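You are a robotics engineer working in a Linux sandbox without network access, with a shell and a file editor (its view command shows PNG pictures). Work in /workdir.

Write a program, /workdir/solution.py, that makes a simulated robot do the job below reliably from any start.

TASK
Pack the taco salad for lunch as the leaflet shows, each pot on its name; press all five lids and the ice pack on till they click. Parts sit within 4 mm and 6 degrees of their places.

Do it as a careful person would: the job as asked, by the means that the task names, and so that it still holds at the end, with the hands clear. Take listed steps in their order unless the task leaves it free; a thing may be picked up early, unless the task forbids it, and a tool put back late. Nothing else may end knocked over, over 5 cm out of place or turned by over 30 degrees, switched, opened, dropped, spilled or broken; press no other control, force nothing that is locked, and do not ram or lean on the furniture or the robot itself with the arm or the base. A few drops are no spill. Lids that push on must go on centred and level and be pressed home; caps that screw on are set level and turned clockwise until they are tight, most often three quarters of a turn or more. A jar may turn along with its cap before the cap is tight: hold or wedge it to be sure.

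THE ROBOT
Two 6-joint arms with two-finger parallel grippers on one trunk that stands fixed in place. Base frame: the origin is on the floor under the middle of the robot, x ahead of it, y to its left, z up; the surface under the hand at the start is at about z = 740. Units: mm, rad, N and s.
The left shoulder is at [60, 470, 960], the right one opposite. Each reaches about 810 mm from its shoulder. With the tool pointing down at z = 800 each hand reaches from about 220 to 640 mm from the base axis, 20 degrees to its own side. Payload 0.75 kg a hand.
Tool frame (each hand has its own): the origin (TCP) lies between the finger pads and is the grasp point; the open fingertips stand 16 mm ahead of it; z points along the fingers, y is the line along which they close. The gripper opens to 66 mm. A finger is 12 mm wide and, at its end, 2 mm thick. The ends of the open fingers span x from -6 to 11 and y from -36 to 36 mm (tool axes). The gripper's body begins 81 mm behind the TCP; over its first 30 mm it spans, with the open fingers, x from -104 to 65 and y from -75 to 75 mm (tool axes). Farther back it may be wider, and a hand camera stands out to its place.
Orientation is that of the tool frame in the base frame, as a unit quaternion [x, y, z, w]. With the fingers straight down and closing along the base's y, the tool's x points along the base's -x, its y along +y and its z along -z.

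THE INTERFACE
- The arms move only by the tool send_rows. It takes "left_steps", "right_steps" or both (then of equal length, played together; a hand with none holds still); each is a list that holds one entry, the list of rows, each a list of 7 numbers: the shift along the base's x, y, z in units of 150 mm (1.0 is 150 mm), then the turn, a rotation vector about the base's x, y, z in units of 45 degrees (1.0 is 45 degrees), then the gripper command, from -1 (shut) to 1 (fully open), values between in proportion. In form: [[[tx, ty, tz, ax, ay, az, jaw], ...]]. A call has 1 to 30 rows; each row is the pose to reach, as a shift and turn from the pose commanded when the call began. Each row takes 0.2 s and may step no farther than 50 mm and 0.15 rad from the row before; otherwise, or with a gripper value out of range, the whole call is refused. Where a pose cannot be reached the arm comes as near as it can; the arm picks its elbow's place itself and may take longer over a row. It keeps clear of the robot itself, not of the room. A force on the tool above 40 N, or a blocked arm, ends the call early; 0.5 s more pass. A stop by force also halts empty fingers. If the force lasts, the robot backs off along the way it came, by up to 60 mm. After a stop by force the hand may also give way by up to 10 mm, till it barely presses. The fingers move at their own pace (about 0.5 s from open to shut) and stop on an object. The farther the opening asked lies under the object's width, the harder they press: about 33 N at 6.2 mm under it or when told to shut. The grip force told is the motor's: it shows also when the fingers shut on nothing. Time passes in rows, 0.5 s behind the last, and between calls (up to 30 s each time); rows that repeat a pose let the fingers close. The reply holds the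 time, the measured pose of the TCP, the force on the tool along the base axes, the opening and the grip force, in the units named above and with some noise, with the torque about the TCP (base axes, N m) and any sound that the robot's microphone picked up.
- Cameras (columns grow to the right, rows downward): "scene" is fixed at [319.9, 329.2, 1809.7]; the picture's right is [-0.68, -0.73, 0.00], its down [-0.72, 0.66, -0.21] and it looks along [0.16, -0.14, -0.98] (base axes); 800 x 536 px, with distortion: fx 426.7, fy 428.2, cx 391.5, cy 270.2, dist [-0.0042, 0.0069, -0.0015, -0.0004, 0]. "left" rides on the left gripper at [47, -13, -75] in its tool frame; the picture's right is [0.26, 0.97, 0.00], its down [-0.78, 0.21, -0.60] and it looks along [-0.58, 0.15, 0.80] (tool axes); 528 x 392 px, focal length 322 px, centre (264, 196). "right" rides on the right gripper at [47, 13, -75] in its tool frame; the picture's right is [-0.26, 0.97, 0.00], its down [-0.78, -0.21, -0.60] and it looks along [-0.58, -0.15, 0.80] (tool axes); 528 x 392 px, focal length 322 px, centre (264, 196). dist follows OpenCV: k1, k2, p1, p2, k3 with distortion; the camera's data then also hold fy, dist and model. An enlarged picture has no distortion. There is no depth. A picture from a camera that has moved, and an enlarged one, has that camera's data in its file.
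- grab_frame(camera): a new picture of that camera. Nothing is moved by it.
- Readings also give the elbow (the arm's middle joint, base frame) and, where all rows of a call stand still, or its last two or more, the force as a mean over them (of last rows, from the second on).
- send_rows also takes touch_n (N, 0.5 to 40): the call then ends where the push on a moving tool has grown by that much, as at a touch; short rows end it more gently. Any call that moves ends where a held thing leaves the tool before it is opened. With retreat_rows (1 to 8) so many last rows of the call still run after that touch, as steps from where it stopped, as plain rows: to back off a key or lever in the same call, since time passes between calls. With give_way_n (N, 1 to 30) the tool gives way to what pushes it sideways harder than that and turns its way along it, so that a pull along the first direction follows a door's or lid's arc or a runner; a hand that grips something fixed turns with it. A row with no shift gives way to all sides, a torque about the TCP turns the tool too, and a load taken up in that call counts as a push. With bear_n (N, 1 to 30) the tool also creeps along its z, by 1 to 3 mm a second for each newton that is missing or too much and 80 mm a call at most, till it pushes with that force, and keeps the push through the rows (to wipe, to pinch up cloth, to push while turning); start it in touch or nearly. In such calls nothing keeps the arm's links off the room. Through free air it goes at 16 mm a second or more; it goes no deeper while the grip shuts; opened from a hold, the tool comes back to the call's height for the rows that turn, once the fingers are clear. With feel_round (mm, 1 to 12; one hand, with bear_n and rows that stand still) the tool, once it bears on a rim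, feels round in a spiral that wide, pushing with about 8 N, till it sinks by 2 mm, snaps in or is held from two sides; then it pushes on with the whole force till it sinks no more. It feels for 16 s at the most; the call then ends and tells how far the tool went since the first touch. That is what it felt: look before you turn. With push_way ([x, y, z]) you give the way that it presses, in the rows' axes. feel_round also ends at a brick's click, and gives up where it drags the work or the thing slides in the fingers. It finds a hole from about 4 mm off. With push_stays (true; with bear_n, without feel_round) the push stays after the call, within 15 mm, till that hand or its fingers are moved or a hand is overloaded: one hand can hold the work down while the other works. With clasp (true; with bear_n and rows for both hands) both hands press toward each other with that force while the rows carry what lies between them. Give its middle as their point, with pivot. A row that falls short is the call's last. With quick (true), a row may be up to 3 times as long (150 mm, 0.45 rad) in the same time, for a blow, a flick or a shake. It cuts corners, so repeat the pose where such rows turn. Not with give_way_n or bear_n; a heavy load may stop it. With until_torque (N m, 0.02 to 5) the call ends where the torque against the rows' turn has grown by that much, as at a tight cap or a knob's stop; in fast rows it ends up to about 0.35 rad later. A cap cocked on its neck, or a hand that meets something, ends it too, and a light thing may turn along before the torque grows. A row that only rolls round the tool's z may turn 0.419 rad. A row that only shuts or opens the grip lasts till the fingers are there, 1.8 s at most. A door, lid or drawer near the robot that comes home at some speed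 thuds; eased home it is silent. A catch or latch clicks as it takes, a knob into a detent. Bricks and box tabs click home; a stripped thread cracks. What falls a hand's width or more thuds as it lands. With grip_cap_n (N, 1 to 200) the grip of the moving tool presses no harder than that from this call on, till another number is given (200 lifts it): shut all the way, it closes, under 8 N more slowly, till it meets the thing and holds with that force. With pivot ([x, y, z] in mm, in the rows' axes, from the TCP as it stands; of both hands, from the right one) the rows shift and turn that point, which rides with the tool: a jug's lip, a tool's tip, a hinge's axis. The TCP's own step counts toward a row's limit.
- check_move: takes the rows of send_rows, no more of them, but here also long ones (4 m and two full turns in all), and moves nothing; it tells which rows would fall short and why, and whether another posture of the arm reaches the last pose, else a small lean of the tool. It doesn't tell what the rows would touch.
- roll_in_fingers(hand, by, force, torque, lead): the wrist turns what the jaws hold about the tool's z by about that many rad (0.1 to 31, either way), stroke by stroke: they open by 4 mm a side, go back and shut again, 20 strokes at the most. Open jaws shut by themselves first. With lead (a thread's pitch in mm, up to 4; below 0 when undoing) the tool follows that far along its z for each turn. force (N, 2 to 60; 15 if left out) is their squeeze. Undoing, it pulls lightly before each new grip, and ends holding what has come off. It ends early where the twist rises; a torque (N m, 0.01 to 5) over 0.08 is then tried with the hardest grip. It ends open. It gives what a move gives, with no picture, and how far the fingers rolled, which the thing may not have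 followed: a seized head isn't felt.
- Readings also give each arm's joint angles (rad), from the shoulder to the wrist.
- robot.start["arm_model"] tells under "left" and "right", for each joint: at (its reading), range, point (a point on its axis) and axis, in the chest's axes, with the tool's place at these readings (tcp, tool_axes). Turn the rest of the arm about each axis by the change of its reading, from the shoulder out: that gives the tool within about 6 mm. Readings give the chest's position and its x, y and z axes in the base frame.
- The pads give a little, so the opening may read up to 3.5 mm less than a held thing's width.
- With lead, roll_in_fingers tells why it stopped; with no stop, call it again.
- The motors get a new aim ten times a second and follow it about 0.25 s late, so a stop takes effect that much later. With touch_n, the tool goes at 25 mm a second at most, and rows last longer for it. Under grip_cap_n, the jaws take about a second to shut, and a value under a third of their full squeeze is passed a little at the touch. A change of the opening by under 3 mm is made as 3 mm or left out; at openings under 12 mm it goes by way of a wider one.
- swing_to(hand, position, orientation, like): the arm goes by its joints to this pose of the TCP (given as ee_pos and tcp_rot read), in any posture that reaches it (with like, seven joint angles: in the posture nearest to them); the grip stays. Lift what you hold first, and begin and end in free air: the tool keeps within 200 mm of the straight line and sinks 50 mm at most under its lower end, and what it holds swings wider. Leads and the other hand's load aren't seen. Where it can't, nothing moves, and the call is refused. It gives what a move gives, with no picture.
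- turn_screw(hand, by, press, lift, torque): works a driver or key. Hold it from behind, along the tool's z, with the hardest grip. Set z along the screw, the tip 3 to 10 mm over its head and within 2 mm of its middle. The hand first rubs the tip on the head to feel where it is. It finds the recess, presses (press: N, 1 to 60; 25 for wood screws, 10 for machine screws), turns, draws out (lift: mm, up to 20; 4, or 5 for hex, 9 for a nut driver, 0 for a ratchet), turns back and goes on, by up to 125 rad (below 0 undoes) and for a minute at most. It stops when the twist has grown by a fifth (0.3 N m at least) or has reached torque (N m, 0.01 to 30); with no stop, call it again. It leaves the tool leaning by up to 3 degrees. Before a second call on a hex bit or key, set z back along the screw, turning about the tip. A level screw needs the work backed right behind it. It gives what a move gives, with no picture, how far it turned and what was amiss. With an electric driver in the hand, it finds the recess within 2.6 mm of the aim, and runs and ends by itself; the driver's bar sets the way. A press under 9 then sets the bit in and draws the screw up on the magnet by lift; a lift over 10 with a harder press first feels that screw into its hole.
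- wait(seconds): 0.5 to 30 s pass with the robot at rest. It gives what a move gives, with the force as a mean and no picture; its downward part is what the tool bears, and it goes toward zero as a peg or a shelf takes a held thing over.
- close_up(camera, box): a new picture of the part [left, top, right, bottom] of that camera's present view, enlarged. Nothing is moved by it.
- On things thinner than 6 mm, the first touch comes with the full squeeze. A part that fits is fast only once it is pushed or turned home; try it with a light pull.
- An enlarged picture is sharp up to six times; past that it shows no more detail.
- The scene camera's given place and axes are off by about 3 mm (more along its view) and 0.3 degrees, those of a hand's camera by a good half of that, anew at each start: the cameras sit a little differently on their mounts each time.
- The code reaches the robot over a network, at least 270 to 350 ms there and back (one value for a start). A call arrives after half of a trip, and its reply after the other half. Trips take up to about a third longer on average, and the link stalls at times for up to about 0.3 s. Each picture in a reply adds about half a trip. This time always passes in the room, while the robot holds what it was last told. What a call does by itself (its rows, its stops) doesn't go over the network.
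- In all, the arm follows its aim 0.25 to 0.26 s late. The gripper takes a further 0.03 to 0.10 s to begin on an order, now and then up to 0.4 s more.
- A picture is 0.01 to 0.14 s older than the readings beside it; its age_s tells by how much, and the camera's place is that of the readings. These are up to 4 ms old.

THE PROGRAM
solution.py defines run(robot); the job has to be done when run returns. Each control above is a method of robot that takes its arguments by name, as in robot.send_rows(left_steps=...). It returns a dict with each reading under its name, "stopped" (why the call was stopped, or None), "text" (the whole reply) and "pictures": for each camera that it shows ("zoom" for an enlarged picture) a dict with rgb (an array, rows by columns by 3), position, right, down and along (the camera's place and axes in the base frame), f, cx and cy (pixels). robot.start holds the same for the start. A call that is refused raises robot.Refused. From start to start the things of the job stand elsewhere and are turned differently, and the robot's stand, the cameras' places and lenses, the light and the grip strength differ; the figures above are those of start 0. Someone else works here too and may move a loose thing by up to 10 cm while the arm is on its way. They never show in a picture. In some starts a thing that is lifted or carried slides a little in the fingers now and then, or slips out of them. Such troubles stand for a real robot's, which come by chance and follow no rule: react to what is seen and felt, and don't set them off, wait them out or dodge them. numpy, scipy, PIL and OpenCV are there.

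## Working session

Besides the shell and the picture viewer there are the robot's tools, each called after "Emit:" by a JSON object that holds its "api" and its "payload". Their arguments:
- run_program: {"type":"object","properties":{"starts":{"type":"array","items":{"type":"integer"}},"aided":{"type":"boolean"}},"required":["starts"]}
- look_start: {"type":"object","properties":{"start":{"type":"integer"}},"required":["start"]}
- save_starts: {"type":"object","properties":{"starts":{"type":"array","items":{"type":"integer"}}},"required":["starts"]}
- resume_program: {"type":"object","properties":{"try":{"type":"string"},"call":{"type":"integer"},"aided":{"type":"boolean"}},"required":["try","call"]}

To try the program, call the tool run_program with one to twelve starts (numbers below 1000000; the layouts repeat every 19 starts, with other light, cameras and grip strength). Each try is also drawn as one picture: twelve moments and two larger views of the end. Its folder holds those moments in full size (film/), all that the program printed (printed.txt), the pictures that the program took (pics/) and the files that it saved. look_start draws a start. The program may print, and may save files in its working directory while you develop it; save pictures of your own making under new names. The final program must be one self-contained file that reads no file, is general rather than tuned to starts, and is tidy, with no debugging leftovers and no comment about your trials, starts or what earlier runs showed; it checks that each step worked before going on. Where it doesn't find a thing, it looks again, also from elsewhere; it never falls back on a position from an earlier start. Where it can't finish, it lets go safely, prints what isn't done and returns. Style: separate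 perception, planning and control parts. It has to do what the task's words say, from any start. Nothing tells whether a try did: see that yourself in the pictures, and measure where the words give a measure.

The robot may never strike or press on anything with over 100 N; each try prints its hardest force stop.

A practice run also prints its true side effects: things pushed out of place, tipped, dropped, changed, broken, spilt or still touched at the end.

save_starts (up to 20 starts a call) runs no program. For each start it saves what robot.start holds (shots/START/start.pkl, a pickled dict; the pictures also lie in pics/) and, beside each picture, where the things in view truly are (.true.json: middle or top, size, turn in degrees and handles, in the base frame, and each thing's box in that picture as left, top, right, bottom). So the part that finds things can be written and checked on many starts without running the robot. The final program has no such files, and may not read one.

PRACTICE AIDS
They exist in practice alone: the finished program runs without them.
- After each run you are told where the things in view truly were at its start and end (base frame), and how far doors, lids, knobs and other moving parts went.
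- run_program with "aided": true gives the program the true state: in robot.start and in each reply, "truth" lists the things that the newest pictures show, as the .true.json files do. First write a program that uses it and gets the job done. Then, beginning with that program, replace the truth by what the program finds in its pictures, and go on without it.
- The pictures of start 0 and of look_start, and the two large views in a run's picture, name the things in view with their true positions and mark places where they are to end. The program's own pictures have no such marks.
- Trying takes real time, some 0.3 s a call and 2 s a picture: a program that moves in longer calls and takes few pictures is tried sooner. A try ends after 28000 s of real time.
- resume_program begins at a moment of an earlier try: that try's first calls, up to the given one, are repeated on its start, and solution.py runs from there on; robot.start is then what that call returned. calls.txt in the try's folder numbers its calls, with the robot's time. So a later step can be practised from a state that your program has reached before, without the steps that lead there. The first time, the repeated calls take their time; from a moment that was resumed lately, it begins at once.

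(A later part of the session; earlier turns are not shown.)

```bash
cd /workdir && cat src/60_planning.py
```

```text
# =====================================================================================================
# Planning: how to hold each part, which arm carries it, and where there is room
# =====================================================================================================

LEANS = np.arange(-18, 43, 6) * DEG
EASY_REACH = 575.0          # from the shoulder to the wrist
HAND_LENGTH = 200.0         # from the wrist to the TCP
RELAY_COST = 6.0


def lean_cost(lean):
    return (lean / (22 * DEG)) ** 2 + (lean / (28 * DEG)) ** 6 + 2 * (lean < 0)


@dataclass
class Handle:
    """A place where the fingers can take a part, in the part's frame."""
    point: tuple            # the fingers' middle line passes through it
    low: float              # the height of the fingertips
    width: float
    opening: float          # of the fingers as they come and go
    squeeze: float
    headings: tuple = (0.0,)
    most_lean: float = 37 * DEG
    cost: float = 0.0

    def grips(self):
        for lean, heading in itertools.product(LEANS[LEANS <= self.most_lean], self.headings):
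            rotation = hand_rotation(heading, lean)
            tip = self.point + rotation[:, 2] * (self.point[2] - self.low - 5 * abs(np.sin(lean))) / np.cos(lean)
            yield Grip(self, pose_of(tip - rotation @ FINGER_END, rotation), self.cost + lean_cost(lean))


@dataclass
class Grip:
    handle: Handle
    hand: np.ndarray        # the hand's pose in the part's frame
    cost: float

    def turned(self, yaw):
        return replace(self, hand=spin(yaw) @ self.hand)


SIDEWAYS = (np.pi / 2, -np.pi / 2)
HANDLES = {
    Holder: [Handle((0, 0, 26), 4.5, 11.4, 28, 200, most_lean=19 * DEG),
             Handle((-22, 0, 26), 20.5, 6, 22, 200, SIDEWAYS, cost=1)],
    Pot: [Handle((0, 0, 34), 26, 46, 58, 14)],
    PotLid: [Handle((0, 0, 7), 2, 53.3, 64, 20)],
    Fork: [Handle((-8, 0, 7), 1.5, 11, 24, 20, (0, np.pi))],
    IcePack: [Handle((0, 0, 15), 9, 46, 60, 200)],
    TubLid: [Handle((0, 0, 17), 12.5, 53.3, 66, 200),
             Handle((-35, 0, 17), 12.5, 53.3, 66, 200, cost=2)]
    + [Handle((-57, y, 17), 12.5, 3, 24, 200, SIDEWAYS, 43 * DEG, cost=4 + abs(y) / 5) for y in (0, -12, 12)],
    Tub: [Handle((x, -79, 82), 72, 2, 24, 200, (0, np.pi), cost=abs(x) / 40) for x in (-60, -30, 0, 30, 60)]
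    + [Handle((-99, y, 82), 72, 2, 24, 200, SIDEWAYS, cost=abs(y) / 40) for y in (-45, 0, 45)],
}


@dataclass
class Carry:
    """An arm takes a part with a grip and sets it down, turned by so much from the pose asked for."""
    arm: Arm
    grip: Grip
    turn: float
    cost: float


def clearance(hand, opening, obstacles):
    points = carry(hand, hand_points(opening))
    near = [part for part in obstacles if apart(part.pose, hand) < 150 + np.hypot(*part.shape.half)]
    return min([points[:, 2].min() - TABLE] + [part.distance(points).min() for part in near])


def pose_cost(arm, hand, opening, obstacles):
    """How awkward and how cramped it is for the hand to come down to this pose."""
    if np.linalg.norm(hand[:3, 3] - HAND_LENGTH * hand[:3, 2] - arm.chain.shoulder) > 630:
        return np.inf
    strain = arm.strain(raised(hand, 45))
    if strain == np.inf or arm.strain(hand) == np.inf:
        return np.inf
    room = clearance(hand, opening, obstacles)
    return strain + max(6 - room, 0) ** 2 / 12 + 5 * max(-room, 0) if room > -3 else np.inf


def easiest_turn(arm, pose, grip, turns, obstacles):
    return min((pose_cost(arm, pose @ grip.turned(yaw).hand, grip.handle.opening, obstacles), yaw) for yaw in turns)


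class CarryPlanner:
    """Plans carries of one part among these obstacles."""

    def __init__(self, shape, obstacles):
        self.shape, self.obstacles = shape, obstacles
        self.grips = sorted((grip for handle in HANDLES[type(shape)] for grip in handle.grips()), key=lambda grip: grip.cost)
        self.known = {}

    def end(self, arm, pose, grip):
        key = arm.side, pose.tobytes(), id(grip)
            self.known[key] = easiest_turn(arm, pose, grip, self.shape.turns, self.obstacles)

    def plan(self, arms, source, target, limit=np.inf):
        """The easiest way for one of these arms to take the part from the source to the target, or None."""
        best = None
        for grip, arm in itertools.product(self.grips, arms):
            if grip.cost >= limit:
                break
            taking, first = self.end(arm, source, grip)
            if grip.cost + taking < limit:
                setting, second = self.end(arm, target, grip)
                if grip.cost + taking + setting < limit:
                    limit = grip.cost + taking + setting
                    best = Carry(arm, grip.turned(first), second - first, limit)
        return best

    def plan_relay(self, arms, source, target, bounds, limit):
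        """A stop on the way, from which the part can be taken with a better grip or by the other arm.
        Returns the first carry and the stop, or None."""
        round_part = len(self.shape.turns) > 2
        giver = min(arms, key=lambda arm: np.linalg.norm(arm.chain.shoulder - source[:3, 3]))
        options = []
        for yaw in [0.0] if round_part else np.arange(0, 2 * np.pi / len(self.shape.turns), 15 * DEG):
            places = resting_places(self.shape, yaw, self.obstacles, bounds)
            for taker in arms:
                costs = (reach_cost(giver, places) + reach_cost(taker, places, None if round_part else yaw)
                         + reach_cost(taker, target[:2, 3]) + np.linalg.norm(places - target[:3, 3], axis=1) / 400)
                options += [(costs[k], taker, flat_pose(places[k], yaw)) for k in np.argsort(costs)[:40:5]]
        best, tried = None, 0
        for _, taker, stop in sorted(options, key=lambda option: option[0]):
            second = self.plan([taker], stop, target, limit)
            first = second and self.plan([giver], source, stop, limit - second.cost)
            if first:
                best, limit = (first, stop), first.cost + second.cost
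            tried += best is not None
            if tried > (5 if round_part else 25):
                break
        return best


def plan_poke(arms, point, obstacles):
    """The arm, and the turn of its hand, to touch this point from above with the shut fingertips."""
    options = []
    for grip, arm in itertools.product(Handle(Z, 0, 0, 0, 0).grips(), arms):
        cost, yaw = easiest_turn(arm, pose_of(point), grip, Pot.turns, obstacles)
        options.append((cost + grip.cost + 3 * arm.parked, arm, grip.turned(yaw).hand[:3, :3]))
    cost, arm, rotation = min(options, key=lambda option: option[0])
    if cost == np.inf:
        raise Trouble('no hand can get at the place to press')
    return arm, rotation


def plan_rest(arm, source, obstacles, bounds):
    """A place near the source where the arm can lay down its load as it holds it."""
    load = arm.load
    grip = replace(arm.grip, hand=inverse(load.local))
    options = []
    if tilt_of(source) < 3 * DEG and source[2, 3] < TABLE + 10:
        free = footprint_room(load.shape, source[None, :2, 3], yaw_of(source), [part for part in obstacles if not isinstance(part.shape, Board)])
        options += [(0, levelled(source))] * int(free[0] > -2)
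    for yaw in yaw_of(source) + np.array([0] if len(load.shape.turns) > 2 else [0, 30, -30, 60, -60, 90]) * DEG:
        places = resting_places(load.shape, yaw, obstacles, bounds)
        costs = 1 + np.linalg.norm(places - source[:3, 3], axis=1) / 100 + reach_cost(arm, places)
        options += [(costs[k], flat_pose(places[k], yaw)) for k in np.argsort(costs)[:200:5]]
    for _, place in sorted(options, key=lambda option: option[0]):
        cost, yaw = easiest_turn(arm, place, grip, load.shape.turns, obstacles)
        if cost < 15:
            return place @ spin(yaw)
    raise Trouble(f'there is no place to lay down the {load.name}')


def footprint_room(shape, places, yaw, obstacles):
    """For each place, the least gap between the part's outline and these things, seen from above."""
    edge = carry(spin(yaw), np.vstack([shape.contour(0, spacing=12)[0], shape.contour(0, min(shape.half) / 2, 25)[0]]))
    room = np.full(len(places), np.inf)
    for other in obstacles:
        local = carry(inverse(levelled(other.pose)), np.c_[places, np.zeros(len(places))][:, None] + edge)
        room = np.minimum(room, outline_distance(local, other.shape.half, other.shape.corner).min(1))
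    return room


def known_table(parts):
    """The corners of the stretch of table that the things themselves show to be there."""
    points = np.vstack([carry(part.pose, part.shape.contour(0)[0]) for part in parts])[:, :2]
    return points.min(0), points.max(0)


def places_on_table(shape, yaw, bounds, spacing):
    extent = np.abs(turn(Z * yaw)[:2, :2]) @ shape.half
    return np.array(list(itertools.product(*(np.arange(low, high, spacing) for low, high in zip(bounds[0] + extent, bounds[1] - extent)))))


def reach_cost(arm, places, heading=None):
    """A quick guess at the cost of the lean that it takes to reach these places: along this line, or any."""
    ways = places[..., :2] - arm.chain.shoulder[:2]
    distance = np.linalg.norm(ways, axis=-1)
    along = distance if heading is None else np.abs(ways @ [np.cos(heading), np.sin(heading)])
    spare = EASY_REACH ** 2 - distance ** 2 + along ** 2
    shift = along - np.sign(spare) * np.sqrt(np.abs(spare))
    return lean_cost(np.clip(shift, 0, None) / HAND_LENGTH * 1.05) + (np.maximum(distance - 500, 0) / 100) ** 2


def plan_tub_place(arms, tub, obstacles, bounds):
    """Where to draw the tub so that the left arm, and if it can be the right one too, works in it at ease."""
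    def awkwardness(places, yaw):
        wells = places[:, None] + Holder.wells @ turn(Z * yaw)[:2, :2].T
        left, right = (np.c_[reach_cost(arm, wells), np.tile(reach_cost(arm, places, yaw), (3, 1)).T] for arm in arms)
        return left[:, :5].sum(1) + np.minimum(right, left + RELAY_COST + 3).sum(1)

    here, heading = tub.pose[:2, 3], yaw_of(tub.pose)
    margin = min(14, footprint_room(tub.shape, here[None], heading, obstacles)[0] - 0.5)
    best, least = None, awkwardness(here[None], heading)[0] - 3
    for swivel in np.arange(-48, 49, 12) * DEG:
        places = places_on_table(tub.shape, heading + swivel, bounds, 12)
        places = places[np.linalg.norm(places - here, axis=1) < 260]
        room = footprint_room(tub.shape, places, heading + swivel, obstacles)
        for share in np.linspace(0.1, 0.9, 7):
            way = footprint_room(tub.shape, here + share * (places - here), heading + share * swivel, obstacles)
            room = np.where(way < margin, -1, room)
        costs = (awkwardness(places, heading + swivel) + np.linalg.norm(places - here, axis=1) / 200 + abs(swivel) * 3
                 + (np.maximum(30 - room, 0) / 15) ** 2 + np.where(room < 14, np.inf, 0))
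        if len(costs) and costs.min() < least:
            best, least = flat_pose([*places[np.argmin(costs)], tub.pose[2, 3]], heading + swivel), costs.min()
    return best


def resting_places(shape, yaw, obstacles, bounds):
    """Free places, with their height, where the part would lie flat on the table or on a board."""
    boards = [other for other in obstacles if isinstance(other.shape, Board)]
    places = places_on_table(shape, yaw, bounds, max(shape.half[0] / 7, 7))
    found = [np.c_[places, np.full(len(places), TABLE)][footprint_room(shape, places, yaw, boards) > 5]]
    edge = carry(spin(yaw), shape.contour(0, spacing=8)[0])
    extents = edge @ outline(1, 1, 1, 0, spacing=0.5)[1].T
    for board in boards:
        grid = itertools.product(*(np.arange(-half, half, max(shape.half[0] / 7, 7)) for half in board.shape.half), [0])
        places = carry(flat_pose([*board.pose[:2, 3], TABLE], yaw_of(board.pose)), list(grid))
        borne = board.distance(places[:, None] + edge) < -3
        steady = np.where(borne[..., None], extents, -np.inf).max(1).min(1) > 0.7 * min(shape.half)
        found.append(places[steady & (borne.all(1) | isinstance(shape, TubLid))] + Z * Board.height)
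    places = np.vstack(found)
    return places[footprint_room(shape, places[:, :2], yaw, [other for other in obstacles if other not in boards]) > 12]


@dataclass(eq=False)
class Seat:
    """Where a part belongs on its base. Heights are counted from there."""
    part: Part
    base: Part
    offset: tuple           # in the base's frame
    landmark: Part          # the large part that is measured to find the seat
    entry: float            # the height at which the part meets the base if it is off centre
    rest: float = 0.0       # the height at which it lies till it is pressed
    slack: float = 4.0      # the most by which it may be found higher than that
    play: float = 0.3       # how far it can shift in the seat
    presses: int = 0        # how many more times it may be pressed; none once it has clicked

    @property
    def pose(self):
        return self.base.pose @ pose_of(self.offset)

    @property
    def misfit(self):
        """How far the part is from its seat: sideways, above its resting height, and turned."""
        pose = inverse(self.pose) @ self.part.pose
        height = carry(pose, self.part.shape.contour(0)[0] / 2)[:, 2].max() - self.rest
        turned = 0 if len(self.part.shape.turns) > 2 else wrapped(yaw_of(pose), 2 * np.pi / len(self.part.shape.turns))
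        return np.linalg.norm(pose[:2, 3]), height, np.hypot(tilt_of(pose), turned)

    @property
    def ideal(self):
        """The pose that agrees best with the part's estimate, among those that it can have in the seat."""
        pose = inverse(self.pose) @ self.part.pose
        place = [*np.clip(pose[:2, 3], -self.play, self.play), self.rest if self.presses else 0]
        return self.pose @ flat_pose(place, yaw_of(pose))


def plan_holder_seat(world):
    return Seat(world.holder, world.tub, (0, 0, Tub.ledge), world.tub, Tub.height - Tub.ledge, slack=6, play=3)


def plan_filling(world, names):
    """The seats that follow the holder's, in the leaflet's order. The lids are shared out from left to right."""
    holder, tub = world.holder, world.tub
    pots = [Seat(world.pots[name], holder, (*well, Holder.label_z), holder, Holder.ring_top - Holder.label_z)
            for name, well in zip(names, Holder.wells)]
    pairs = zip(sorted(pots, key=lambda seat: -seat.pose[1, 3]), sorted(world.lids, key=lambda lid: -lid.pose[1, 3]))
    lids = [Seat(lid, pot.part, (0, 0, Pot.height - 9), holder, 9, rest=1, slack=3, presses=3) for pot, lid in pairs]
    return [*pots, *lids,
            Seat(world.fork, holder, (1, 0, Holder.cradle_floor), holder, 12, play=3),
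            Seat(world.tub_lid, tub, (0, 0, Tub.height - 9), tub, 9, rest=1, presses=3),
            Seat(world.ice, world.tub_lid, (0, 0, TubLid.height), world.tub_lid, 10, rest=6, slack=3.5, presses=3)]


def plan_carry(arms, seat, obstacles, bounds):
    """The next carry toward the seat, and the place where it ends if that is only a stop on the way."""
    part = seat.part
    planner = CarryPlanner(part.shape, obstacles)
    direct = planner.plan(arms, part.pose, seat.pose)
    limit = direct.cost - RELAY_COST if direct else np.inf
    relay = limit > 2 and planner.plan_relay(arms, part.pose, seat.pose, bounds, limit)
    if not relay and not direct:
        raise Trouble(f'there is no way to carry the {part.name}')
    return relay or (direct, None)
```

```bash
cd /workdir && cat src/65_handling.py src/70_job.py
```

```text
# =====================================================================================================
# Control: getting about, and handling the parts by sight and touch
# =====================================================================================================

PRESS_FORCES = (8, 13, 17, 21, 25, 28, 31)
HOPS = [(0, 0), (0, 0)] + [(radius * np.cos(angle), radius * np.sin(angle))
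                           for radius, first in ((1.8, 0), (3.4, 30)) for angle in (first + np.array([0, 180, 60, 240, 120, 300])) * DEG]


class Hands:
    def __init__(self, arms, world):
        self.arms, self.world = arms, world

    # ---- getting about

    def headroom(self, arm, hand):
        """How far the hand, with its load, is above the height at which it may travel."""
        tops = [part.pose[2, 3] + part.shape.height for part in self.world.parts]
        points = [carry(hand, hand_points(arm.opening))] + (arm.load.shape.hulls(hand @ arm.load.local) if arm.load else [])
        return np.vstack(points)[:, 2].min() - max(tops + [TABLE + Tub.height]) - 25

    def aloft(self, arm, hand):
        return arm.within_reach(raised(hand, max(-self.headroom(arm, hand), 0)))

    def rise(self, arm):
        height = -self.headroom(arm, arm.pose)
        if height > 8:
            if height > 45:
                arm.line(arm.within_reach(raised(arm.pose, 40)), free=False)
            arm.line(self.aloft(arm, arm.pose), pace=20)

    def withdraw(self, arm):
        if not arm.parked:
            self.rise(arm)
            arm.travel(arm.park_pose())
            arm.park()

    def fly(self, arm, goal):
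        """Go up, over and down to the goal, with the other arm out of the way."""
        for other in self.arms:
            if other is not arm:
                self.withdraw(other)
        self.rise(arm)
        over = self.aloft(arm, goal)
        arm.travel(over)
        if np.linalg.norm(over[:3, 3] - goal[:3, 3]) > 3:
            arm.line(goal)

    def descend(self, arm, goal):
        """From a vantage, move across till over the goal and then down to it."""
        above = arm.within_reach(raised(goal, max(-self.headroom(arm, goal) - 12, 0)))
        arm.line(above)
        if np.linalg.norm(above[:3, 3] - goal[:3, 3]) > 1:
            arm.line(goal)

    # ---- looking

    def look(self, arm, part):
        picture = self.world.photograph(arm)
        if not self.world.measure(picture, part):
            raise Trouble(f'the {part.name} is not seen where it should be')
        return picture

    def go_to_vantage(self, arm, hand, part):
        """Go to where the camera sees the part that the hand will meet at this pose."""
        back = 20 + 0.45 * part.shape.half[0]
        pose = hand @ pose_of([back, 0, -2 * back])
        self.fly(arm, arm.within_reach(pose @ pose_of([0, 0, min(self.headroom(arm, pose), 0) / -hand[2, 2]])))

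    def go_to_look_past_load(self, arm, hand):
        """Go to where the camera sees, beyond the load, the place that this will have at that pose."""
        sights = arm.load.shape.hulls(hand @ arm.load.local)[0] - carry(hand, arm.mount[:3, 3])
        ahead = unit(-hand[:3, 0] * [1, 1, 0])
        slope = np.max(sights @ ahead / np.maximum(-sights[:, 2], 40))
        height = max(-self.headroom(arm, hand), 0)
        self.fly(arm, arm.within_reach(pose_of(Z * height - ahead * min(slope * height + 45, 150)) @ hand))

    # ---- taking and letting go

    def grasp(self, arm, part, grip):
        """Look once more from close by, go down and close the fingers on the part."""
        handle, height = grip.handle, 15
        while clearance(raised(part.pose @ grip.hand, height), FULL_OPENING, self.world.parts) < 7:
            height += 3
        self.descend(arm, raised(part.pose @ grip.hand, height))
        self.look(arm, part)
        arm.set_jaw(handle.opening)
        goal = part.pose @ grip.hand
        arm.settle(raised(goal, height - 3), 1.2)
        if arm.lower(goal, 8) > 3.5:
            raise Trouble(f'the fingers came down on something by the {part.name}')
        arm.settle(goal, 1.5, tries=1)
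        arm.grip = grip
        arm.set_jaw(0, handle.squeeze)
        self.world.jostle(part)
        if not arm.holding:
            raise Trouble(f'the fingers missed the {part.name}')

    def lift(self, arm, part):
        arm.load = part
        self.world.put_in_hand(part, arm.hand, arm.grip.hand)
        arm.line(raised(arm.pose, 25), pace=8)
        self.look(arm, part)

    def lay_down(self, arm, place):
        """Set the load down on the table or a board."""
        part = arm.load
        self.fly(arm, raised(place @ inverse(part.local), 15))
        self.world.measure(self.world.photograph(arm), part)
        arm.lower(raised(place @ inverse(part.local), -4))
        self.let_go(arm)

    def let_go(self, arm, base=None):
        """Open the fingers no more than it takes, go up clear of everything, and open them fully."""
        part, arm.load = arm.load, None
        if part is not None and base is not None:
            self.world.put(part, part.pose, doubt_about(part.shape, 2, 2, 1.5), base)
        elif part is not None:
            self.world.put(part, levelled(part.pose), doubt_about(part.shape, 3, 3, 1))
        if arm.grip is not None:
            arm.set_jaw(arm.grip.handle.opening)
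            arm.grip = None
        self.rise(arm)
        arm.set_jaw(FULL_OPENING)

    def slide(self, arm, part, place):
        """Draw the part that the fingers pinch along the table to this place."""
        shift = flat_pose([*place[:2, 3], 0], yaw_of(place)) @ inverse(flat_pose([*part.pose[:2, 3], 0], yaw_of(part.pose)))
        arm.line(shift @ arm.pose, pace=8, free=False)
        self.world.put(part, levelled(shift @ part.pose), doubt_about(part.shape, 6, 0.3, 0.05))
        self.let_go(arm)

    # ---- fitting and pressing

    def insert(self, arm, seat, yaw):
        """Set the load into its seat. While it stops on the rim, lift it, look again and try a little aside."""
        part, world = arm.load, self.world

        def goal(height, shift=(0, 0)):
            return pose_of([*shift, height]) @ seat.pose @ spin(yaw) @ inverse(part.local)

        def look():
            picture = self.look(arm, part)
            seen = world.measure(picture, seat.landmark)
            if seen and seat.base is not seat.landmark:
                world.measure(picture, seat.base)
            return seen

        for count, shift in enumerate(HOPS):
            if count % 4 == 0:
                self.go_to_look_past_load(arm, goal(min(seat.entry, 50 * part.shape.large)))
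                if look() is False:
                    raise Trouble(f'the {seat.landmark.name} is not seen where it should be')
                if pose_cost(arm, goal(0), arm.grip.handle.opening, world.others(part)) > 40:
                    raise Trouble(f'the {part.name} cannot be put in as it is held')
                self.descend(arm, goal(seat.entry + 7))
            look()
            arm.settle(goal(seat.entry + 3, shift), 0.5, part.local[:3, 3])
            arm.lower(goal(seat.rest - 3, shift))
            world.jostle(seat.base)
            self.look(arm, part)
            if seat.misfit[1] < seat.slack:
                arm.push(arm.pose, 0)
                return self.let_go(arm, seat.base)
            arm.line(raised(arm.pose, 10), free=False)
        raise Trouble(f'the {part.name} does not go into its seat')

    def press(self, seat):
        """Press on the middle of the part with the shut fingertips, harder and harder till it clicks."""
        part = seat.part
        arm, rotation = plan_poke(self.arms, carry(part.pose, Z * part.shape.height), self.world.others(part))
        low_edge = FINGER_END - X * np.clip(rotation[2, 0] * 100, -5, 5)

        def touch(height):
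            return pose_of(carry(part.pose, Z * (part.shape.height + height)) - rotation @ low_edge, rotation)

        self.go_to_vantage(arm, touch(0), part)
        self.look(arm, part)
        self.descend(arm, touch(25))
        self.look(arm, part)
        arm.set_jaw(0)
        arm.settle(touch(5), 1)
        clicks = arm.clicks
        if arm.lower(touch(-4), 4) < 1.5 and arm.lower(touch(-12), 4) < 1.5:
            raise Trouble(f'the fingers did not meet the {part.name}')
        for force in PRESS_FORCES:
            if arm.clicks == clicks:
                arm.push(touch(0), force)
        arm.push(touch(0), 1)
        self.world.jostle(part)
        self.let_go(arm)
        return arm.clicks > clicks


# =====================================================================================================
# The job
# =====================================================================================================

MOST_STEPS, MOST_TROUBLES = 130, 20
LOOKOUTS = [(320, 330), (320, -280), (320, 90), (320, -60), (450, 420), (450, -380), (450, 200), (450, -150)]


class Job:
    """Works step by step. Each step is chosen from the state of things, so that one which fails is repeated."""

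    def __init__(self, robot):
        self.robot = robot
        self.arms = [Arm(robot, side) for side in ('left', 'right')]
        self.world = World([arm.hand for arm in self.arms])
        self.hands = Hands(self.arms, self.world)
        self.seats = [plan_holder_seat(self.world)]
        self.unmounted, self.uncalibrated = list(self.arms), list(self.arms)
        self.names = self.bounds = self.source = self.tub_place = None
        self.troubles = 0
        self.muddled = True

    def next_step(self):
        world = self.world
        if self.muddled:
            return self.take_stock
        if self.uncalibrated:
            return self.calibrate
        if world.tub_lid.base is None and (self.tub_place is None or apart(self.tub_place, world.tub.pose) > 20):
            return self.draw_tub_near
        for seat in self.seats:
            if seat.part.base is not seat.base:
                return partial(self.carry, seat)
            if not seat.part.checked:
                return partial(self.inspect, seat)
            if seat.presses:
                return partial(self.press, seat)
        if len(self.seats) == 1:
            return lambda: self.seats.extend(plan_filling(world, self.names))
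        return None

    def work(self):
        for _ in range(MOST_STEPS):
            step = self.next_step()
            if step is None:
                return
            try:
                step()
            except (Trouble, self.robot.Refused) as trouble:
                print(f'Trouble: {trouble}')
                self.troubles, self.muddled = self.troubles + 1, True
                if self.troubles > MOST_TROUBLES:
                    return

    def finish(self):
        """Lay down whatever is still held, move the arms clear, and say what is not done."""
        for arm in self.arms:
            for action in (self.unload, self.hands.let_go, self.hands.withdraw):
                try:
                    action(arm)
                except (Trouble, self.robot.Refused) as trouble:
                    print(f'Trouble: {trouble}')
        undone = [part.name for part in self.world.everything if not part.checked and part not in [self.world.tub, *self.world.boards]]
        print('Not packed: ' + ', '.join(undone) if undone else 'The lunch is packed.')

    def start(self):
        for arm in self.arms:
            self.check_mount(arm)
            arm.park()

    # ---- taking stock

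    def check_mount(self, arm):
        mount = find_mount(arm) if arm in self.unmounted else None
        if mount is not None:
            arm.mount = mount
            self.unmounted.remove(arm)

    def take_stock(self):
        """Get the hands clear, find all loose things, and lay down what is still held."""
        for arm in self.arms:
            if arm.load is None or not arm.holding:
                self.hands.let_go(arm)
            self.hands.withdraw(arm)
        self.survey()
        for arm in self.arms:
            self.unload(arm)
        self.muddled = False

    def unload(self, arm):
        if arm.load is not None:
            self.hands.lay_down(arm, plan_rest(arm, self.source, self.world.parts, self.bounds))

    def views(self):
        """Views of the table: from the scene camera, and from the free hands at one lookout after another."""
        yield self.world.scan_by_scene_camera(self.robot)
        for x, y in LOOKOUTS:
            arm = self.arms[y < 0]
            if arm.load is None:
                self.hands.fly(arm, arm.within_reach(pose_of([x, y, TABLE + 280], hand_rotation(0, -12 * DEG))))
                yield self.world.scan_by_hand(arm)

    def survey(self):
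        world = self.world
        missing = [part for part in world.everything if part.base is None]
        for count, view in enumerate(self.views()):
            missing = world.find_all(view, missing)
            sought = [part for part in missing if part not in world.boards or (part.local is None and count < 4)]
            if not sought:
                break
        unknown = [part.name for part in missing if part.local is None and part not in world.boards]
        if unknown:
            raise Trouble(f'not found: {", ".join(unknown)}')
        if self.bounds is None:
            self.bounds = known_table(world.parts)

    def calibrate(self):
        """Look at a large flat part from several sides to learn how a hand truly stands; read the holder's labels."""
        world, arm = self.world, self.uncalibrated[-1]
        part = sorted([world.holder, world.tub_lid], key=lambda part: -part.pose[1, 3])[self.arms.index(arm)]
        bearing = np.arctan2(*(part.pose[:3, 3] - arm.chain.shoulder)[1::-1])
        readings, views = [], 0
        for swivel, lean in np.array([(0, 0), (55, 0), (-55, 0), (0, 20), (25, -12), (-25, -12)]) * DEG:
            hand = pose_of(part.pose[:3, 3], hand_rotation(bearing + swivel, lean)) @ pose_of([70, 0, -170])
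            self.hands.fly(arm, self.hands.aloft(arm, hand))
            self.check_mount(arm)
            picture = world.photograph(arm)
            if world.measure(picture, part) and world.measure(picture, part):
                views += 1
                readings += [label_scores(picture, part)] if part is world.holder else []
            if views >= 4:
                break
        else:
            raise Trouble(f'the {arm.side} camera does not see the {part.name} well')
        if readings:
            self.names = read_names(readings)
        self.uncalibrated.remove(arm)

    # ---- packing

    def draw_tub_near(self):
        """Pinch the tub's wall and slide it to where the arms can work in it."""
        world, hands, tub, arm = self.world, self.hands, self.world.tub, self.arms[0]
        planned = tub.pose
        place = plan_tub_place(self.arms, tub, world.others(tub), self.bounds)
        planner = CarryPlanner(tub.shape, world.others(tub))
        planner.grips = [grip for grip in planner.grips if clearance(tub.pose @ grip.hand, grip.handle.opening, world.parts) > 2]
        plan = place is not None and planner.plan([arm], tub.pose, place)
        if not plan:
            self.tub_place = tub.pose
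            return
        rotation = (tub.pose @ plan.grip.hand)[:3, :3]
        hands.go_to_vantage(arm, pose_of(tub.pose[:3, 3] + Z * Tub.height, rotation), tub)
        hands.look(arm, tub)
        if apart(tub.pose, planned) < 15:
            hands.grasp(arm, tub, plan.grip)
            hands.slide(arm, tub, place)
            hands.go_to_vantage(arm, pose_of(tub.pose[:3, 3] + Z * Tub.height, arm.pose[:3, :3]), tub)
            hands.look(arm, tub)
            self.tub_place = place

    def carry(self, seat):
        """Take the part to its seat, or to a stop on the way there."""
        hands, part = self.hands, seat.part
        plan, stop = plan_carry(self.arms, seat, self.world.others(part), self.bounds)
        arm, source, target = plan.arm, part.pose, seat.pose
        if stop is None and part.shape.large:
            hand = raised(seat.pose @ plan.grip.turned(plan.turn).hand, seat.entry + 10)
            hands.go_to_vantage(arm, hand, seat.landmark)
            hands.look(arm, seat.landmark)
            hands.descend(arm, raised(hand, 20))
            hands.look(arm, seat.landmark)
        hands.go_to_vantage(arm, part.pose @ plan.grip.hand, part)
        hands.look(arm, part)
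        if max(apart(part.pose, source), apart(seat.pose, target)) > 15 or angle_between(part.pose[:3, 2], source[:3, 2]) > 5 * DEG:
            return
        hands.grasp(arm, part, plan.grip)
        self.source = part.pose
        hands.lift(arm, part)
        if stop is not None:
            return hands.lay_down(arm, stop @ spin(plan.turn))
        clicks = arm.clicks
        hands.insert(arm, seat, plan.turn)
        if arm.clicks > clicks:
            seat.presses = 0

    def inspect(self, seat):
        """See whether the part sits well; one that does not counts as loose again."""
        world, part = self.world, seat.part
        arm = min(self.arms, key=lambda arm: (arm.parked, np.linalg.norm(arm.chain.shoulder - part.pose[:3, 3])))
        heading = np.arctan2(*(part.pose[:3, 3] - arm.chain.shoulder)[1::-1])
        top = carry(part.pose, Z * part.shape.height)
        self.hands.go_to_vantage(arm, pose_of(top, hand_rotation(heading, 0)), part if part.shape.large else seat.landmark)
        picture = world.photograph(arm)
        world.measure(picture, seat.landmark)
        seen = world.measure(picture, part)
        sideways, height, turned = seat.misfit
        if seen and sideways < 3.5 and abs(height) < seat.slack + seat.rest and turned < 5 * DEG:
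            world.put(part, seat.ideal, doubt_about(part.shape, min(seat.play, 0.7), 0.4, 0.2), seat.base)
            part.checked = True
        else:
            world.put(part, part.pose, doubt_about(part.shape, 2, 2, 2))
            if not seen:
                raise Trouble(f'the {part.name} is not seen in its seat')

    def press(self, seat):
        clicked = self.hands.press(seat)
        seat.presses = 0 if clicked else seat.presses - 1
        self.world.put(seat.part, seat.ideal, doubt_about(seat.part.shape, 1, 1, 1), seat.base)
        if not clicked:
            print(f'The {seat.part.name} has not clicked.')


def run(robot):
    job = Job(robot)
    job.start()
    job.work()
    job.finish()
```

```bash
cd /workdir && cat dev.py exp1.py v.py pr.sh r mock.py; cat tmp/a.py; cat tmp/tub.py
```

```text
# ---------------- development logging (not part of the final program)
import pickle, time, traceback, sys, os
np.set_printoptions(suppress=True, linewidth=220, precision=1, sign=' ')
def fmt(step): return np.r_[step[:3], step[3:] / DEG]
def pf(p): return f'[{p[0,3]:.1f} {p[1,3]:.1f} {p[2,3]:.1f} y{yaw_of(p)/DEG:.0f} t{tilt_of(p)/DEG:.1f}]'
class Rec:
    def __init__(s, robot): s.r, s.n, s.log, s.start, s.Refused, s.t, s.truth = robot, 0, [], robot.start, robot.Refused, 0, robot.start.get('truth')
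    def __getattr__(s, name):
        def call(**kw):
            r = s.last = getattr(s.r, name)(**kw); s.n += 1; s.t = r.get('time', s.t); s.truth = r.get('truth') or s.truth
            extra = [l for l in r['text'].split('\n') if any(w in l.lower() for w in ('sound', 'heard', 'click', 'thud', 'stopped', 'reach'))]
            if extra: print(f'   #{s.n} TEXT', ' | '.join(extra)[:300])
            return r
        return call
REC = None; LOG = dict(pics={}, fits=[], moves=[], events=[], pushes=[]); JOB = None
def to_plain(shape):
    if isinstance(shape, Group): return ('Group', [(to_plain(s), p) for s, p in shape.members], [(to_plain(s), p) for s, p in shape.bystanders])
    return (type(shape).__name__, dict(vars(shape)))
def keep(picture):
    if not hasattr(picture, 'tag'):
        picture.tag = REC.n; big = picture.rgb.shape[1] > 600
        LOG['pics'][REC.n] = dict(jpg=cv2.imencode('.jpg', picture.rgb, [1, 93 if big else 97, cv2.IMWRITE_JPEG_SAMPLING_FACTOR, cv2.IMWRITE_JPEG_SAMPLING_FACTOR_444])[1], pose=picture.pose, f=picture.focal, c=picture.centre, blocked=cv2.imencode('.png', picture.blocked)[1], state=getattr(picture, 'state', None))
_fit = fit_pose; LAST = []; NAME = ['']
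def fit_pose(picture, shape, guess, spread, hulls=(), margin=1.5):
    f = _fit(picture, shape, guess, spread, hulls, margin); keep(picture); LAST.append(f)
    LOG['fits'].append((picture.tag, NAME[0], pickle.dumps(to_plain(shape)), guess, spread, list(hulls), f.pose, f.found, f.sought, picture.pose))
    return f
def traced(cls, name):
    def deco(show):
        f = getattr(cls, name); setattr(cls, name, lambda self, *a, **k: show(f, self, *a, **k))
    return deco
def ident(fr): return None if fr is None else JOB.world.everything.index(fr) if isinstance(fr, Part) else 'scene' if fr is JOB.world.scene else 'left' if fr is JOB.arms[0].hand else 'right'
USED = []
@traced(World, 'absorb')
def _(f, s, picture, part, fit):
    USED.append(fit); LOG['events'].append(('see', picture.tag, ident(picture.carrier), getattr(picture, 'state', None), picture.pose, ident(part), part.pose, fit.pose, fit.information, fit.pull, fit.found, fit.sought)); f(s, picture, part, fit)
@traced(World, 'put')
def _(f, s, part, pose, spread, base=None):
    f(s, part, pose, spread, base); LOG['events'].append(('put', REC.n, ident(part), ident(base), part.local, spread))
@traced(World, 'jostle')
def _(f, s, part):
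    f(s, part); LOG['events'].append(('jostle', REC.n, ident(part)))
@traced(World, 'measure')
def _(f, s, picture, part):
    LAST.clear(); USED.clear(); NAME[0] = part.name; p0 = part.pose; r = f(s, picture, part)
    k = [i for i, x in enumerate(LAST) if USED and x is USED[0]]
    print(f'   #{picture.tag} see {part.name}{"(held)" if isinstance(part.root, Hand) else ""} {r}', ' '.join(('*' if i in k else '') + f'{x.found}/{x.sought}' for i, x in enumerate(LAST)), fmt(step_between(p0, USED[0].pose)) if USED else '', '->', pf(part.pose)); return r
@traced(World, 'find')
def _(f, s, view, part, found):
    LAST.clear(); USED.clear(); NAME[0] = part.name; keep(view); r = f(s, view, part, found)
    print(f'   #{view.tag} find {part.name} {r}', (f'{USED[0].found}/{USED[0].sought} ' + pf(part.pose)) if r else ' '.join(f'{x.found}/{x.sought}' for x in LAST)); return r
@traced(World, 'photograph')
def _(f, s, arm):
    p = f(s, arm); p.state = dict(side=arm.side, joints=arm.joints, reading=arm.hand.reading, mount=arm.mount, opening=arm.opening, load=arm.load and arm.load.name); return p
@traced(Arm, 'follow')
def _(f, s, path, free=True):
    e = dict(n=REC.n, side=s.side, start=s.joints, path=np.array(path), free=free, load=s.load and s.load.name, trim=s.trim.copy(), before=s.command); s.sent = []
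    f(s, path, free); e.update(end=s.joints, sent=[s.chain.solve(c) for c in s.sent], force=s.force); LOG['moves'].append(e)
@traced(Arm, 'play')
def _(f, s, commands, **o):
    s.sent = commands; f(s, commands, **o)
@traced(Arm, 'line')
def _(f, s, goal, pace=15.0, free=True):
    f(s, goal, pace, free); e = step_between(goal, s.pose)
    if pace in (4, 10): print(f'  #{REC.n} {s.side[0]} {"set" if free else "low"} z {s.pose[2,3]:.1f} err', fmt(e), 'F', s.force)
@traced(Arm, 'push')
def _(f, s, over, force):
    q = s.joints; f(s, over, force); LOG['pushes'].append((REC.n, s.side, force, q, s.joints, s.chain.solve(s.command), s.force)); print(f'  #{REC.n} {s.side[0]} push {force} off', fmt(step_between(over, s.pose)), 'F', s.force)
@traced(Arm, 'set_jaw')
def _(f, s, opening, squeeze=200):
    n = REC.n; f(s, opening, squeeze)
    if REC.n > n and opening == 0: print(f'  #{REC.n} {s.side[0]} shut -> {s.opening}')
_pc = plan_carry
def plan_carry(arms, seat, *a):
    t = time.process_time(); plan, stop = _pc(arms, seat, *a); h = seat.part.pose @ plan.grip.hand
    print(f' PLAN {seat.part.name} {pf(seat.part.pose)} {plan.arm.side} cost {plan.cost:.1f} lean {np.arccos(-plan.grip.hand[2,2])/DEG:.0f} pt {plan.grip.handle.point} head {np.arctan2(-h[1,0],-h[0,0])/DEG:.0f} stop {stop is not None and pf(stop)} cpu {time.process_time()-t:.1f}')
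    return plan, stop
_tp = plan_tub_place
def plan_tub_place(arms, tub, obstacles, bounds):
    p = _tp(arms, tub, obstacles, bounds); print(f' TUB {pf(tub.pose)} ->', p is not None and pf(p)); return p
_mf = Seat.misfit.fget
def _misfit(s):
    m = _mf(s); print(f'  #{REC.n} MISFIT {sys._getframe(1).f_code.co_name} {s.part.name} side {m[0]:.1f} height {m[1]:.1f} turn {m[2]/DEG:.1f}'); return m
Seat.misfit = property(_misfit)
class _P(pickle.Pickler):
    def persistent_id(s, o): return 'robot' if o is REC else o.__name__ if isinstance(o, type) and globals().get(o.__name__) is o else None
class _U(pickle.Unpickler):
    def persistent_load(s, k): return REC if k == 'robot' else globals()[k]
STOP = lambda job: False
@traced(Job, 'next_step')
def _(f, s):
    _P(open(f'ck{REC.n}.pkl', 'wb')).dump(s); step = None if STOP(s) else f(s)
    if step: print(f'STEP #{REC.n} t {REC.t:.0f}', getattr(step, 'func', step).__name__, *[a.part.name for a in getattr(step, 'args', [])], flush=True)
    return step
RESUME = None
def dev_run(robot, body=None):
    global REC, JOB
    REC = Rec(robot); t0 = time.time()
    try:
        if RESUME:
            JOB = _U(open(f'/workdir/runs/{RESUME[0]}/ck{RESUME[1]}.pkl', 'rb')).load(); REC.n = RESUME[1]
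        else:
            JOB = Job(REC); JOB.start()
        (body or Job.work)(JOB); JOB.finish()
    except Exception: traceback.print_exc(file=sys.stdout)
    print('END calls', REC.n, 'sim', REC.t, 'real', round(time.time() - t0), 'cpu', round(time.process_time()), 'troubles', JOB.troubles)
    LOG['start'] = {k: v for k, v in robot.start.items() if k != 'pictures'}; pickle.dump(LOG, open('log.pkl', 'wb'))
def run(robot): dev_run(robot)
MOST_TROUBLES = 4
"view logged hand pictures with fit overlays: ./r v.py RUN n1 n2 ... [cols=3] [k=1]"
from off import *
import core
def unplain(p):
    if p[0]=='Group': return Group([(unplain(s),q) for s,q in p[1]],[(unplain(s),q) for s,q in p[2]])
    s=object.__new__(getattr(core,p[0])); s.__dict__.update(p[1]); return s
def loadlog(run): return pickle.load(open(rundir(run)+'/log.pkl','rb'))
def getpic(d,n):
    e=d['pics'][n]; p=Picture(dict(rgb=cv2.imdecode(e['jpg'],1),f=e['f'],cx=e['c'][0]+.5,cy=e['c'][1]+.5),e['pose']); p.blocked=cv2.imdecode(e['blocked'],0); return p
def fits(d,n): return [dict(name=f[1],shape=unplain(pickle.loads(f[2])),guess=f[3],spread=f[4],hulls=f[5],pose=f[6],found=f[7],sought=f[8]) for f in d['fits'] if f[0]==n]
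def loadscan(path):
    e=pickle.load(open(path,'rb')); p=Picture(dict(rgb=cv2.imdecode(e['png'],1),f=e['f'],cx=e['c'][0]+.5,cy=e['c'][1]+.5),e['pose']); p.blocked=cv2.imdecode(e['blocked'],0); return p
if __name__=='__main__':
    o=dict(a.split('=') for a in sys.argv[2:] if '=' in a); d=loadlog(sys.argv[1]); ims=[]
    for n in [int(a) for a in sys.argv[2:] if '=' not in a]:
        p=getpic(d,n); F=fits(d,n); last={f['name']:f for f in sorted(F,key=lambda f:f['found']/max(f['sought'],1))}
        ims.append((str(n),draw(p,[] if o.get('raw') else [(f['shape'],f[o.get('w','pose')]) for f in last.values()],float(o.get('k',1)),mask=not o.get('raw'))))
    sheet(ims,int(o.get('cols',3)))
#!/bin/bash
# compact view of a run's prints: ./pr.sh RUN [from-pattern]
sed -n "/${2:-.}/,\$p" /workdir/runs/$1*/printed.txt | grep -v " set z" | cut -c1-${3:-170} | awk '/ low z/{buf[n++]=$0; next} {for(i=(n>2?n-2:0);i<n;i++)print buf[i]; n=0; print}'
#!/bin/bash
cd /workdir; cat src/*.py > core.py; PYTHONPATH=/workdir:$PYTHONPATH python3 "$@"
"ideal kinematic mock (no pictures): ./r mock.py LAYOUTS... ; checks logic, reach and planning"
import sys,pickle,json,io,contextlib,traceback,time
exec(open('/workdir/core.py').read())
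np.set_printoptions(suppress=True,precision=1,linewidth=200)
class Refused(Exception): pass
class Mock:
    Refused=Refused
    def __init__(s,lay):
        s.start=pickle.load(open(f'/workdir/shots/{lay}/start.pkl','rb')); s.T=json.load(open(f'/workdir/shots/{lay}/pics/000_scene.true.json'))['things']; s.n=0; s.rows=0; s.worst={}
    def reply(s,arm,pose,text=''):
        q=np.zeros(7); j=arm.chain.solve(pose); q[JOINTS]=j; h=arm.side; w=max(arm.jaw,arm.grip.handle.width if arm.grip else 0)
        return {f'{h}_ee_pos':pose[:3,3],f'{h}_tcp_rot':Rotation.from_matrix(pose[:3,:3]).as_quat(),f'{h}_joint angles':q,f'{h}_gripper_width':w,f'{h}_force':[0,0,0],'text':text,'stopped':None}
    def swing_to(s,hand,position,orientation,like): return s.reply(s.job.arms[hand=='right'],pose_of(position,Rotation.from_quat(orientation).as_matrix()))
    def send_rows(s,**k):
        arm=s.job.arms['right_steps' in k]; rows=k[arm.side+'_steps'][0]; s.n+=1; s.rows+=len(rows); assert len(rows)<=30
        for r in rows:
            p=nudged(arm.command,np.array(r[:6])*np.repeat([150,45*DEG],3)); j=arm.chain.solve(p)
            if j is None or np.any(np.clip(j,*arm.chain.limits.T)!=j): s.worst['unreach '+s.step]=-1
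            pts=carry(p,hand_points(arm.jaw))
            if np.any((pts[:,0]<176)&(pts[:,2]<860)): s.worst['stand '+s.step]=-1
            if arm.load: pts=np.vstack([pts,*arm.load.shape.hulls(p@arm.load.local)]) if s.flying else pts
            for o in s.job.world.parts:
                if apart(o.pose,p)<260 and not(arm.grip and arm.load is None) and arm.jaw+(arm.load is not None)>0:
                    d=o.distance(pts).min()
                    if d<(10 if s.flying else 0): key=f'{s.step}/{o.name}'+'*'*s.flying; s.worst[key]=min(s.worst.get(key,99),round(float(d),1))
        return s.reply(arm,p,'snap' if s.force>20 else '')
    force=0; flying=False; step=''
def survey(job):
    w=job.world
    if w.tub.local is not None: return
    T=job.robot.T; tp=lambda t:flat_pose([*t['centre'][:2],t['centre'][2]-t['size'][2]/2],t['yaw']*DEG); get=lambda n:[tp(t) for t in T if t['name']==n]
    for p in w.everything:
        n={'tub':'salad tub','holder':'pot holder','fork':'travel fork','beans pot':'bean pot'}.get(p.name,p.name)
        L=get(n)[w.lids.index(p):] if p in w.lids else [tp(t) for t in T if t['name']=='prep board' and t['size'][0]==2*p.shape.half[0]] if p in w.boards else get(n)
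        if L: w.put(p,L[0],np.eye(6))
        else: print('no truth',p.name); w.put(p,flat_pose([350+60*len(w.parts)%200,-200,747]),np.eye(6))
    job.bounds=known_table(w.parts)
Job.survey=survey; World.photograph=lambda s,a:None; World.measure=lambda s,p,q:True; find_mount=lambda a:None; label_scores=lambda p,h:np.eye(4)
Friction.lead=lambda s,d:np.zeros(6); Friction.learn=lambda *a:None
def lower(s,goal,stride=5.): s.line(raised(goal,0 if stride==8 else 3),pace=4); return 0 if stride==8 else 3
def push(s,over,force): s.robot.force=force; s.play([s.command]); s.robot.force=0
Arm.lower=lower; Arm.push=push
_t=Arm.travel
def travel(s,g): s.robot.flying=True; _t(s,g); s.robot.flying=False
Arm.travel=travel
_pc=plan_carry
def plan_carry(arms,seat,*a):
    plan,stop=_pc(arms,seat,*a); print(f'{seat.part.name[:2]}:{plan.arm.side[0].upper()}{np.arccos(-plan.grip.hand[2,2])/DEG:.0f}{"p" if plan.grip.handle.width<7 else ""}({plan.cost:.0f}){">" if stop is not None else ""}',end=' '); return plan,stop
_n=Job.next_step
def next_step(s):
    st=_n(s); s.robot.step=st and getattr(st,'func',st).__name__[:5]+''.join(' '+a.part.name for a in getattr(st,'args',[])) or ''; return st
Job.next_step=next_step; MOST_TROUBLES=1
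if __name__=='__main__':
  for lay in sys.argv[1:]:
    m=Mock(lay); m.job=job=Job(m); print(lay,end=' '); t=time.time()
    try: job.start(); job.work(); job.finish()
    except Exception: traceback.print_exc()
    print('   tub',job.world.tub.pose[:2,3],round(yaw_of(job.world.tub.pose)/DEG),'calls',m.n,'rows',m.rows,m.worst,round(time.time()-t),flush=True)
import sys; sys.path.insert(0,'tmp')
from scans import *
N={'tub':'salad tub','holder':'pot holder','fork':'travel fork','beans pot':'bean pot','grey board':'prep board','wooden board':'prep board'}
for s,v,T,start in scans():
    w=World([]); w.scene.local=v.pose; w.filter.loosen(w.scene,spread_of(4,8,.35,.35)); v.fix_to(w.scene); t0=time.process_time()
    m=w.find_all(v,w.everything); t1=time.process_time(); m2=w.find_all(v,w.everything); out=[]
    for p in w.parts:
        ts=[tpose(t) for t in T if t['name']==N.get(p.name,p.name)]; t=min(ts,key=lambda t:apart(t,p.pose))
        dy=0 if len(p.shape.turns)>2 else wrapped(yaw_of(t)-yaw_of(p.pose),np.pi if p.name not in('holder','fork') else 2*np.pi)/DEG
        if apart(t,p.pose)>8 or abs(dy)>3 or tilt_of(p.pose)>3*DEG: out.append(f'{p.name} {apart(t,p.pose):.0f} {dy:.0f} tilt {tilt_of(p.pose)/DEG:.0f}')
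    print(s,'missing',[p.name for p in m],len(m2),'off',out,'cpu %.1f %.1f'%(t1-t0,time.process_time()-t1))
from v import *
class Tub2(Tub):
    wall=3.0; c1=5; c2=3
    def edges(self,eye):
        foot=self.contour(0)
        return [level_edges(self.contour(self.height),True,'blue',-1,self.c1), level_edges(self.contour(self.height,self.wall),True,'blue',1,self.c2), level_edges(foot,facing(foot,eye)>.1,'blue',-1,12)]
views=[]
for run in ('017_16','017_4','017_32'):
    d=loadlog(run); seen=set()
    for f in d['fits']:
        if f[1]=='tub' and f[0] not in seen and f[8]>=35 and f[7]/f[8]>.6 and b'Holder' not in f[2] and not f[5]:
            seen.add(f[0]); p=getpic(d,f[0]); p.pose=f[9]; views.append((run,f[0],p,f[3],spread_of(3,3,.3,.6),f[6]))
S=Tub2()
tune(S,['half[0]','half[1]','wall','height','corner'],[(p,T,spread_of(3,1,.3,.6),[]) for _,_,p,T,_,_ in views if p.rgb.shape[1]<600],3)
for run,n,p,T,Sp,old in views:
    f=fit_pose(p,S,T,Sp); print(run,n,f'{f.found}/{f.sought}',fmt(step_between(T,f.pose)).round(1),'old',fmt(step_between(T,old)).round(1))
```

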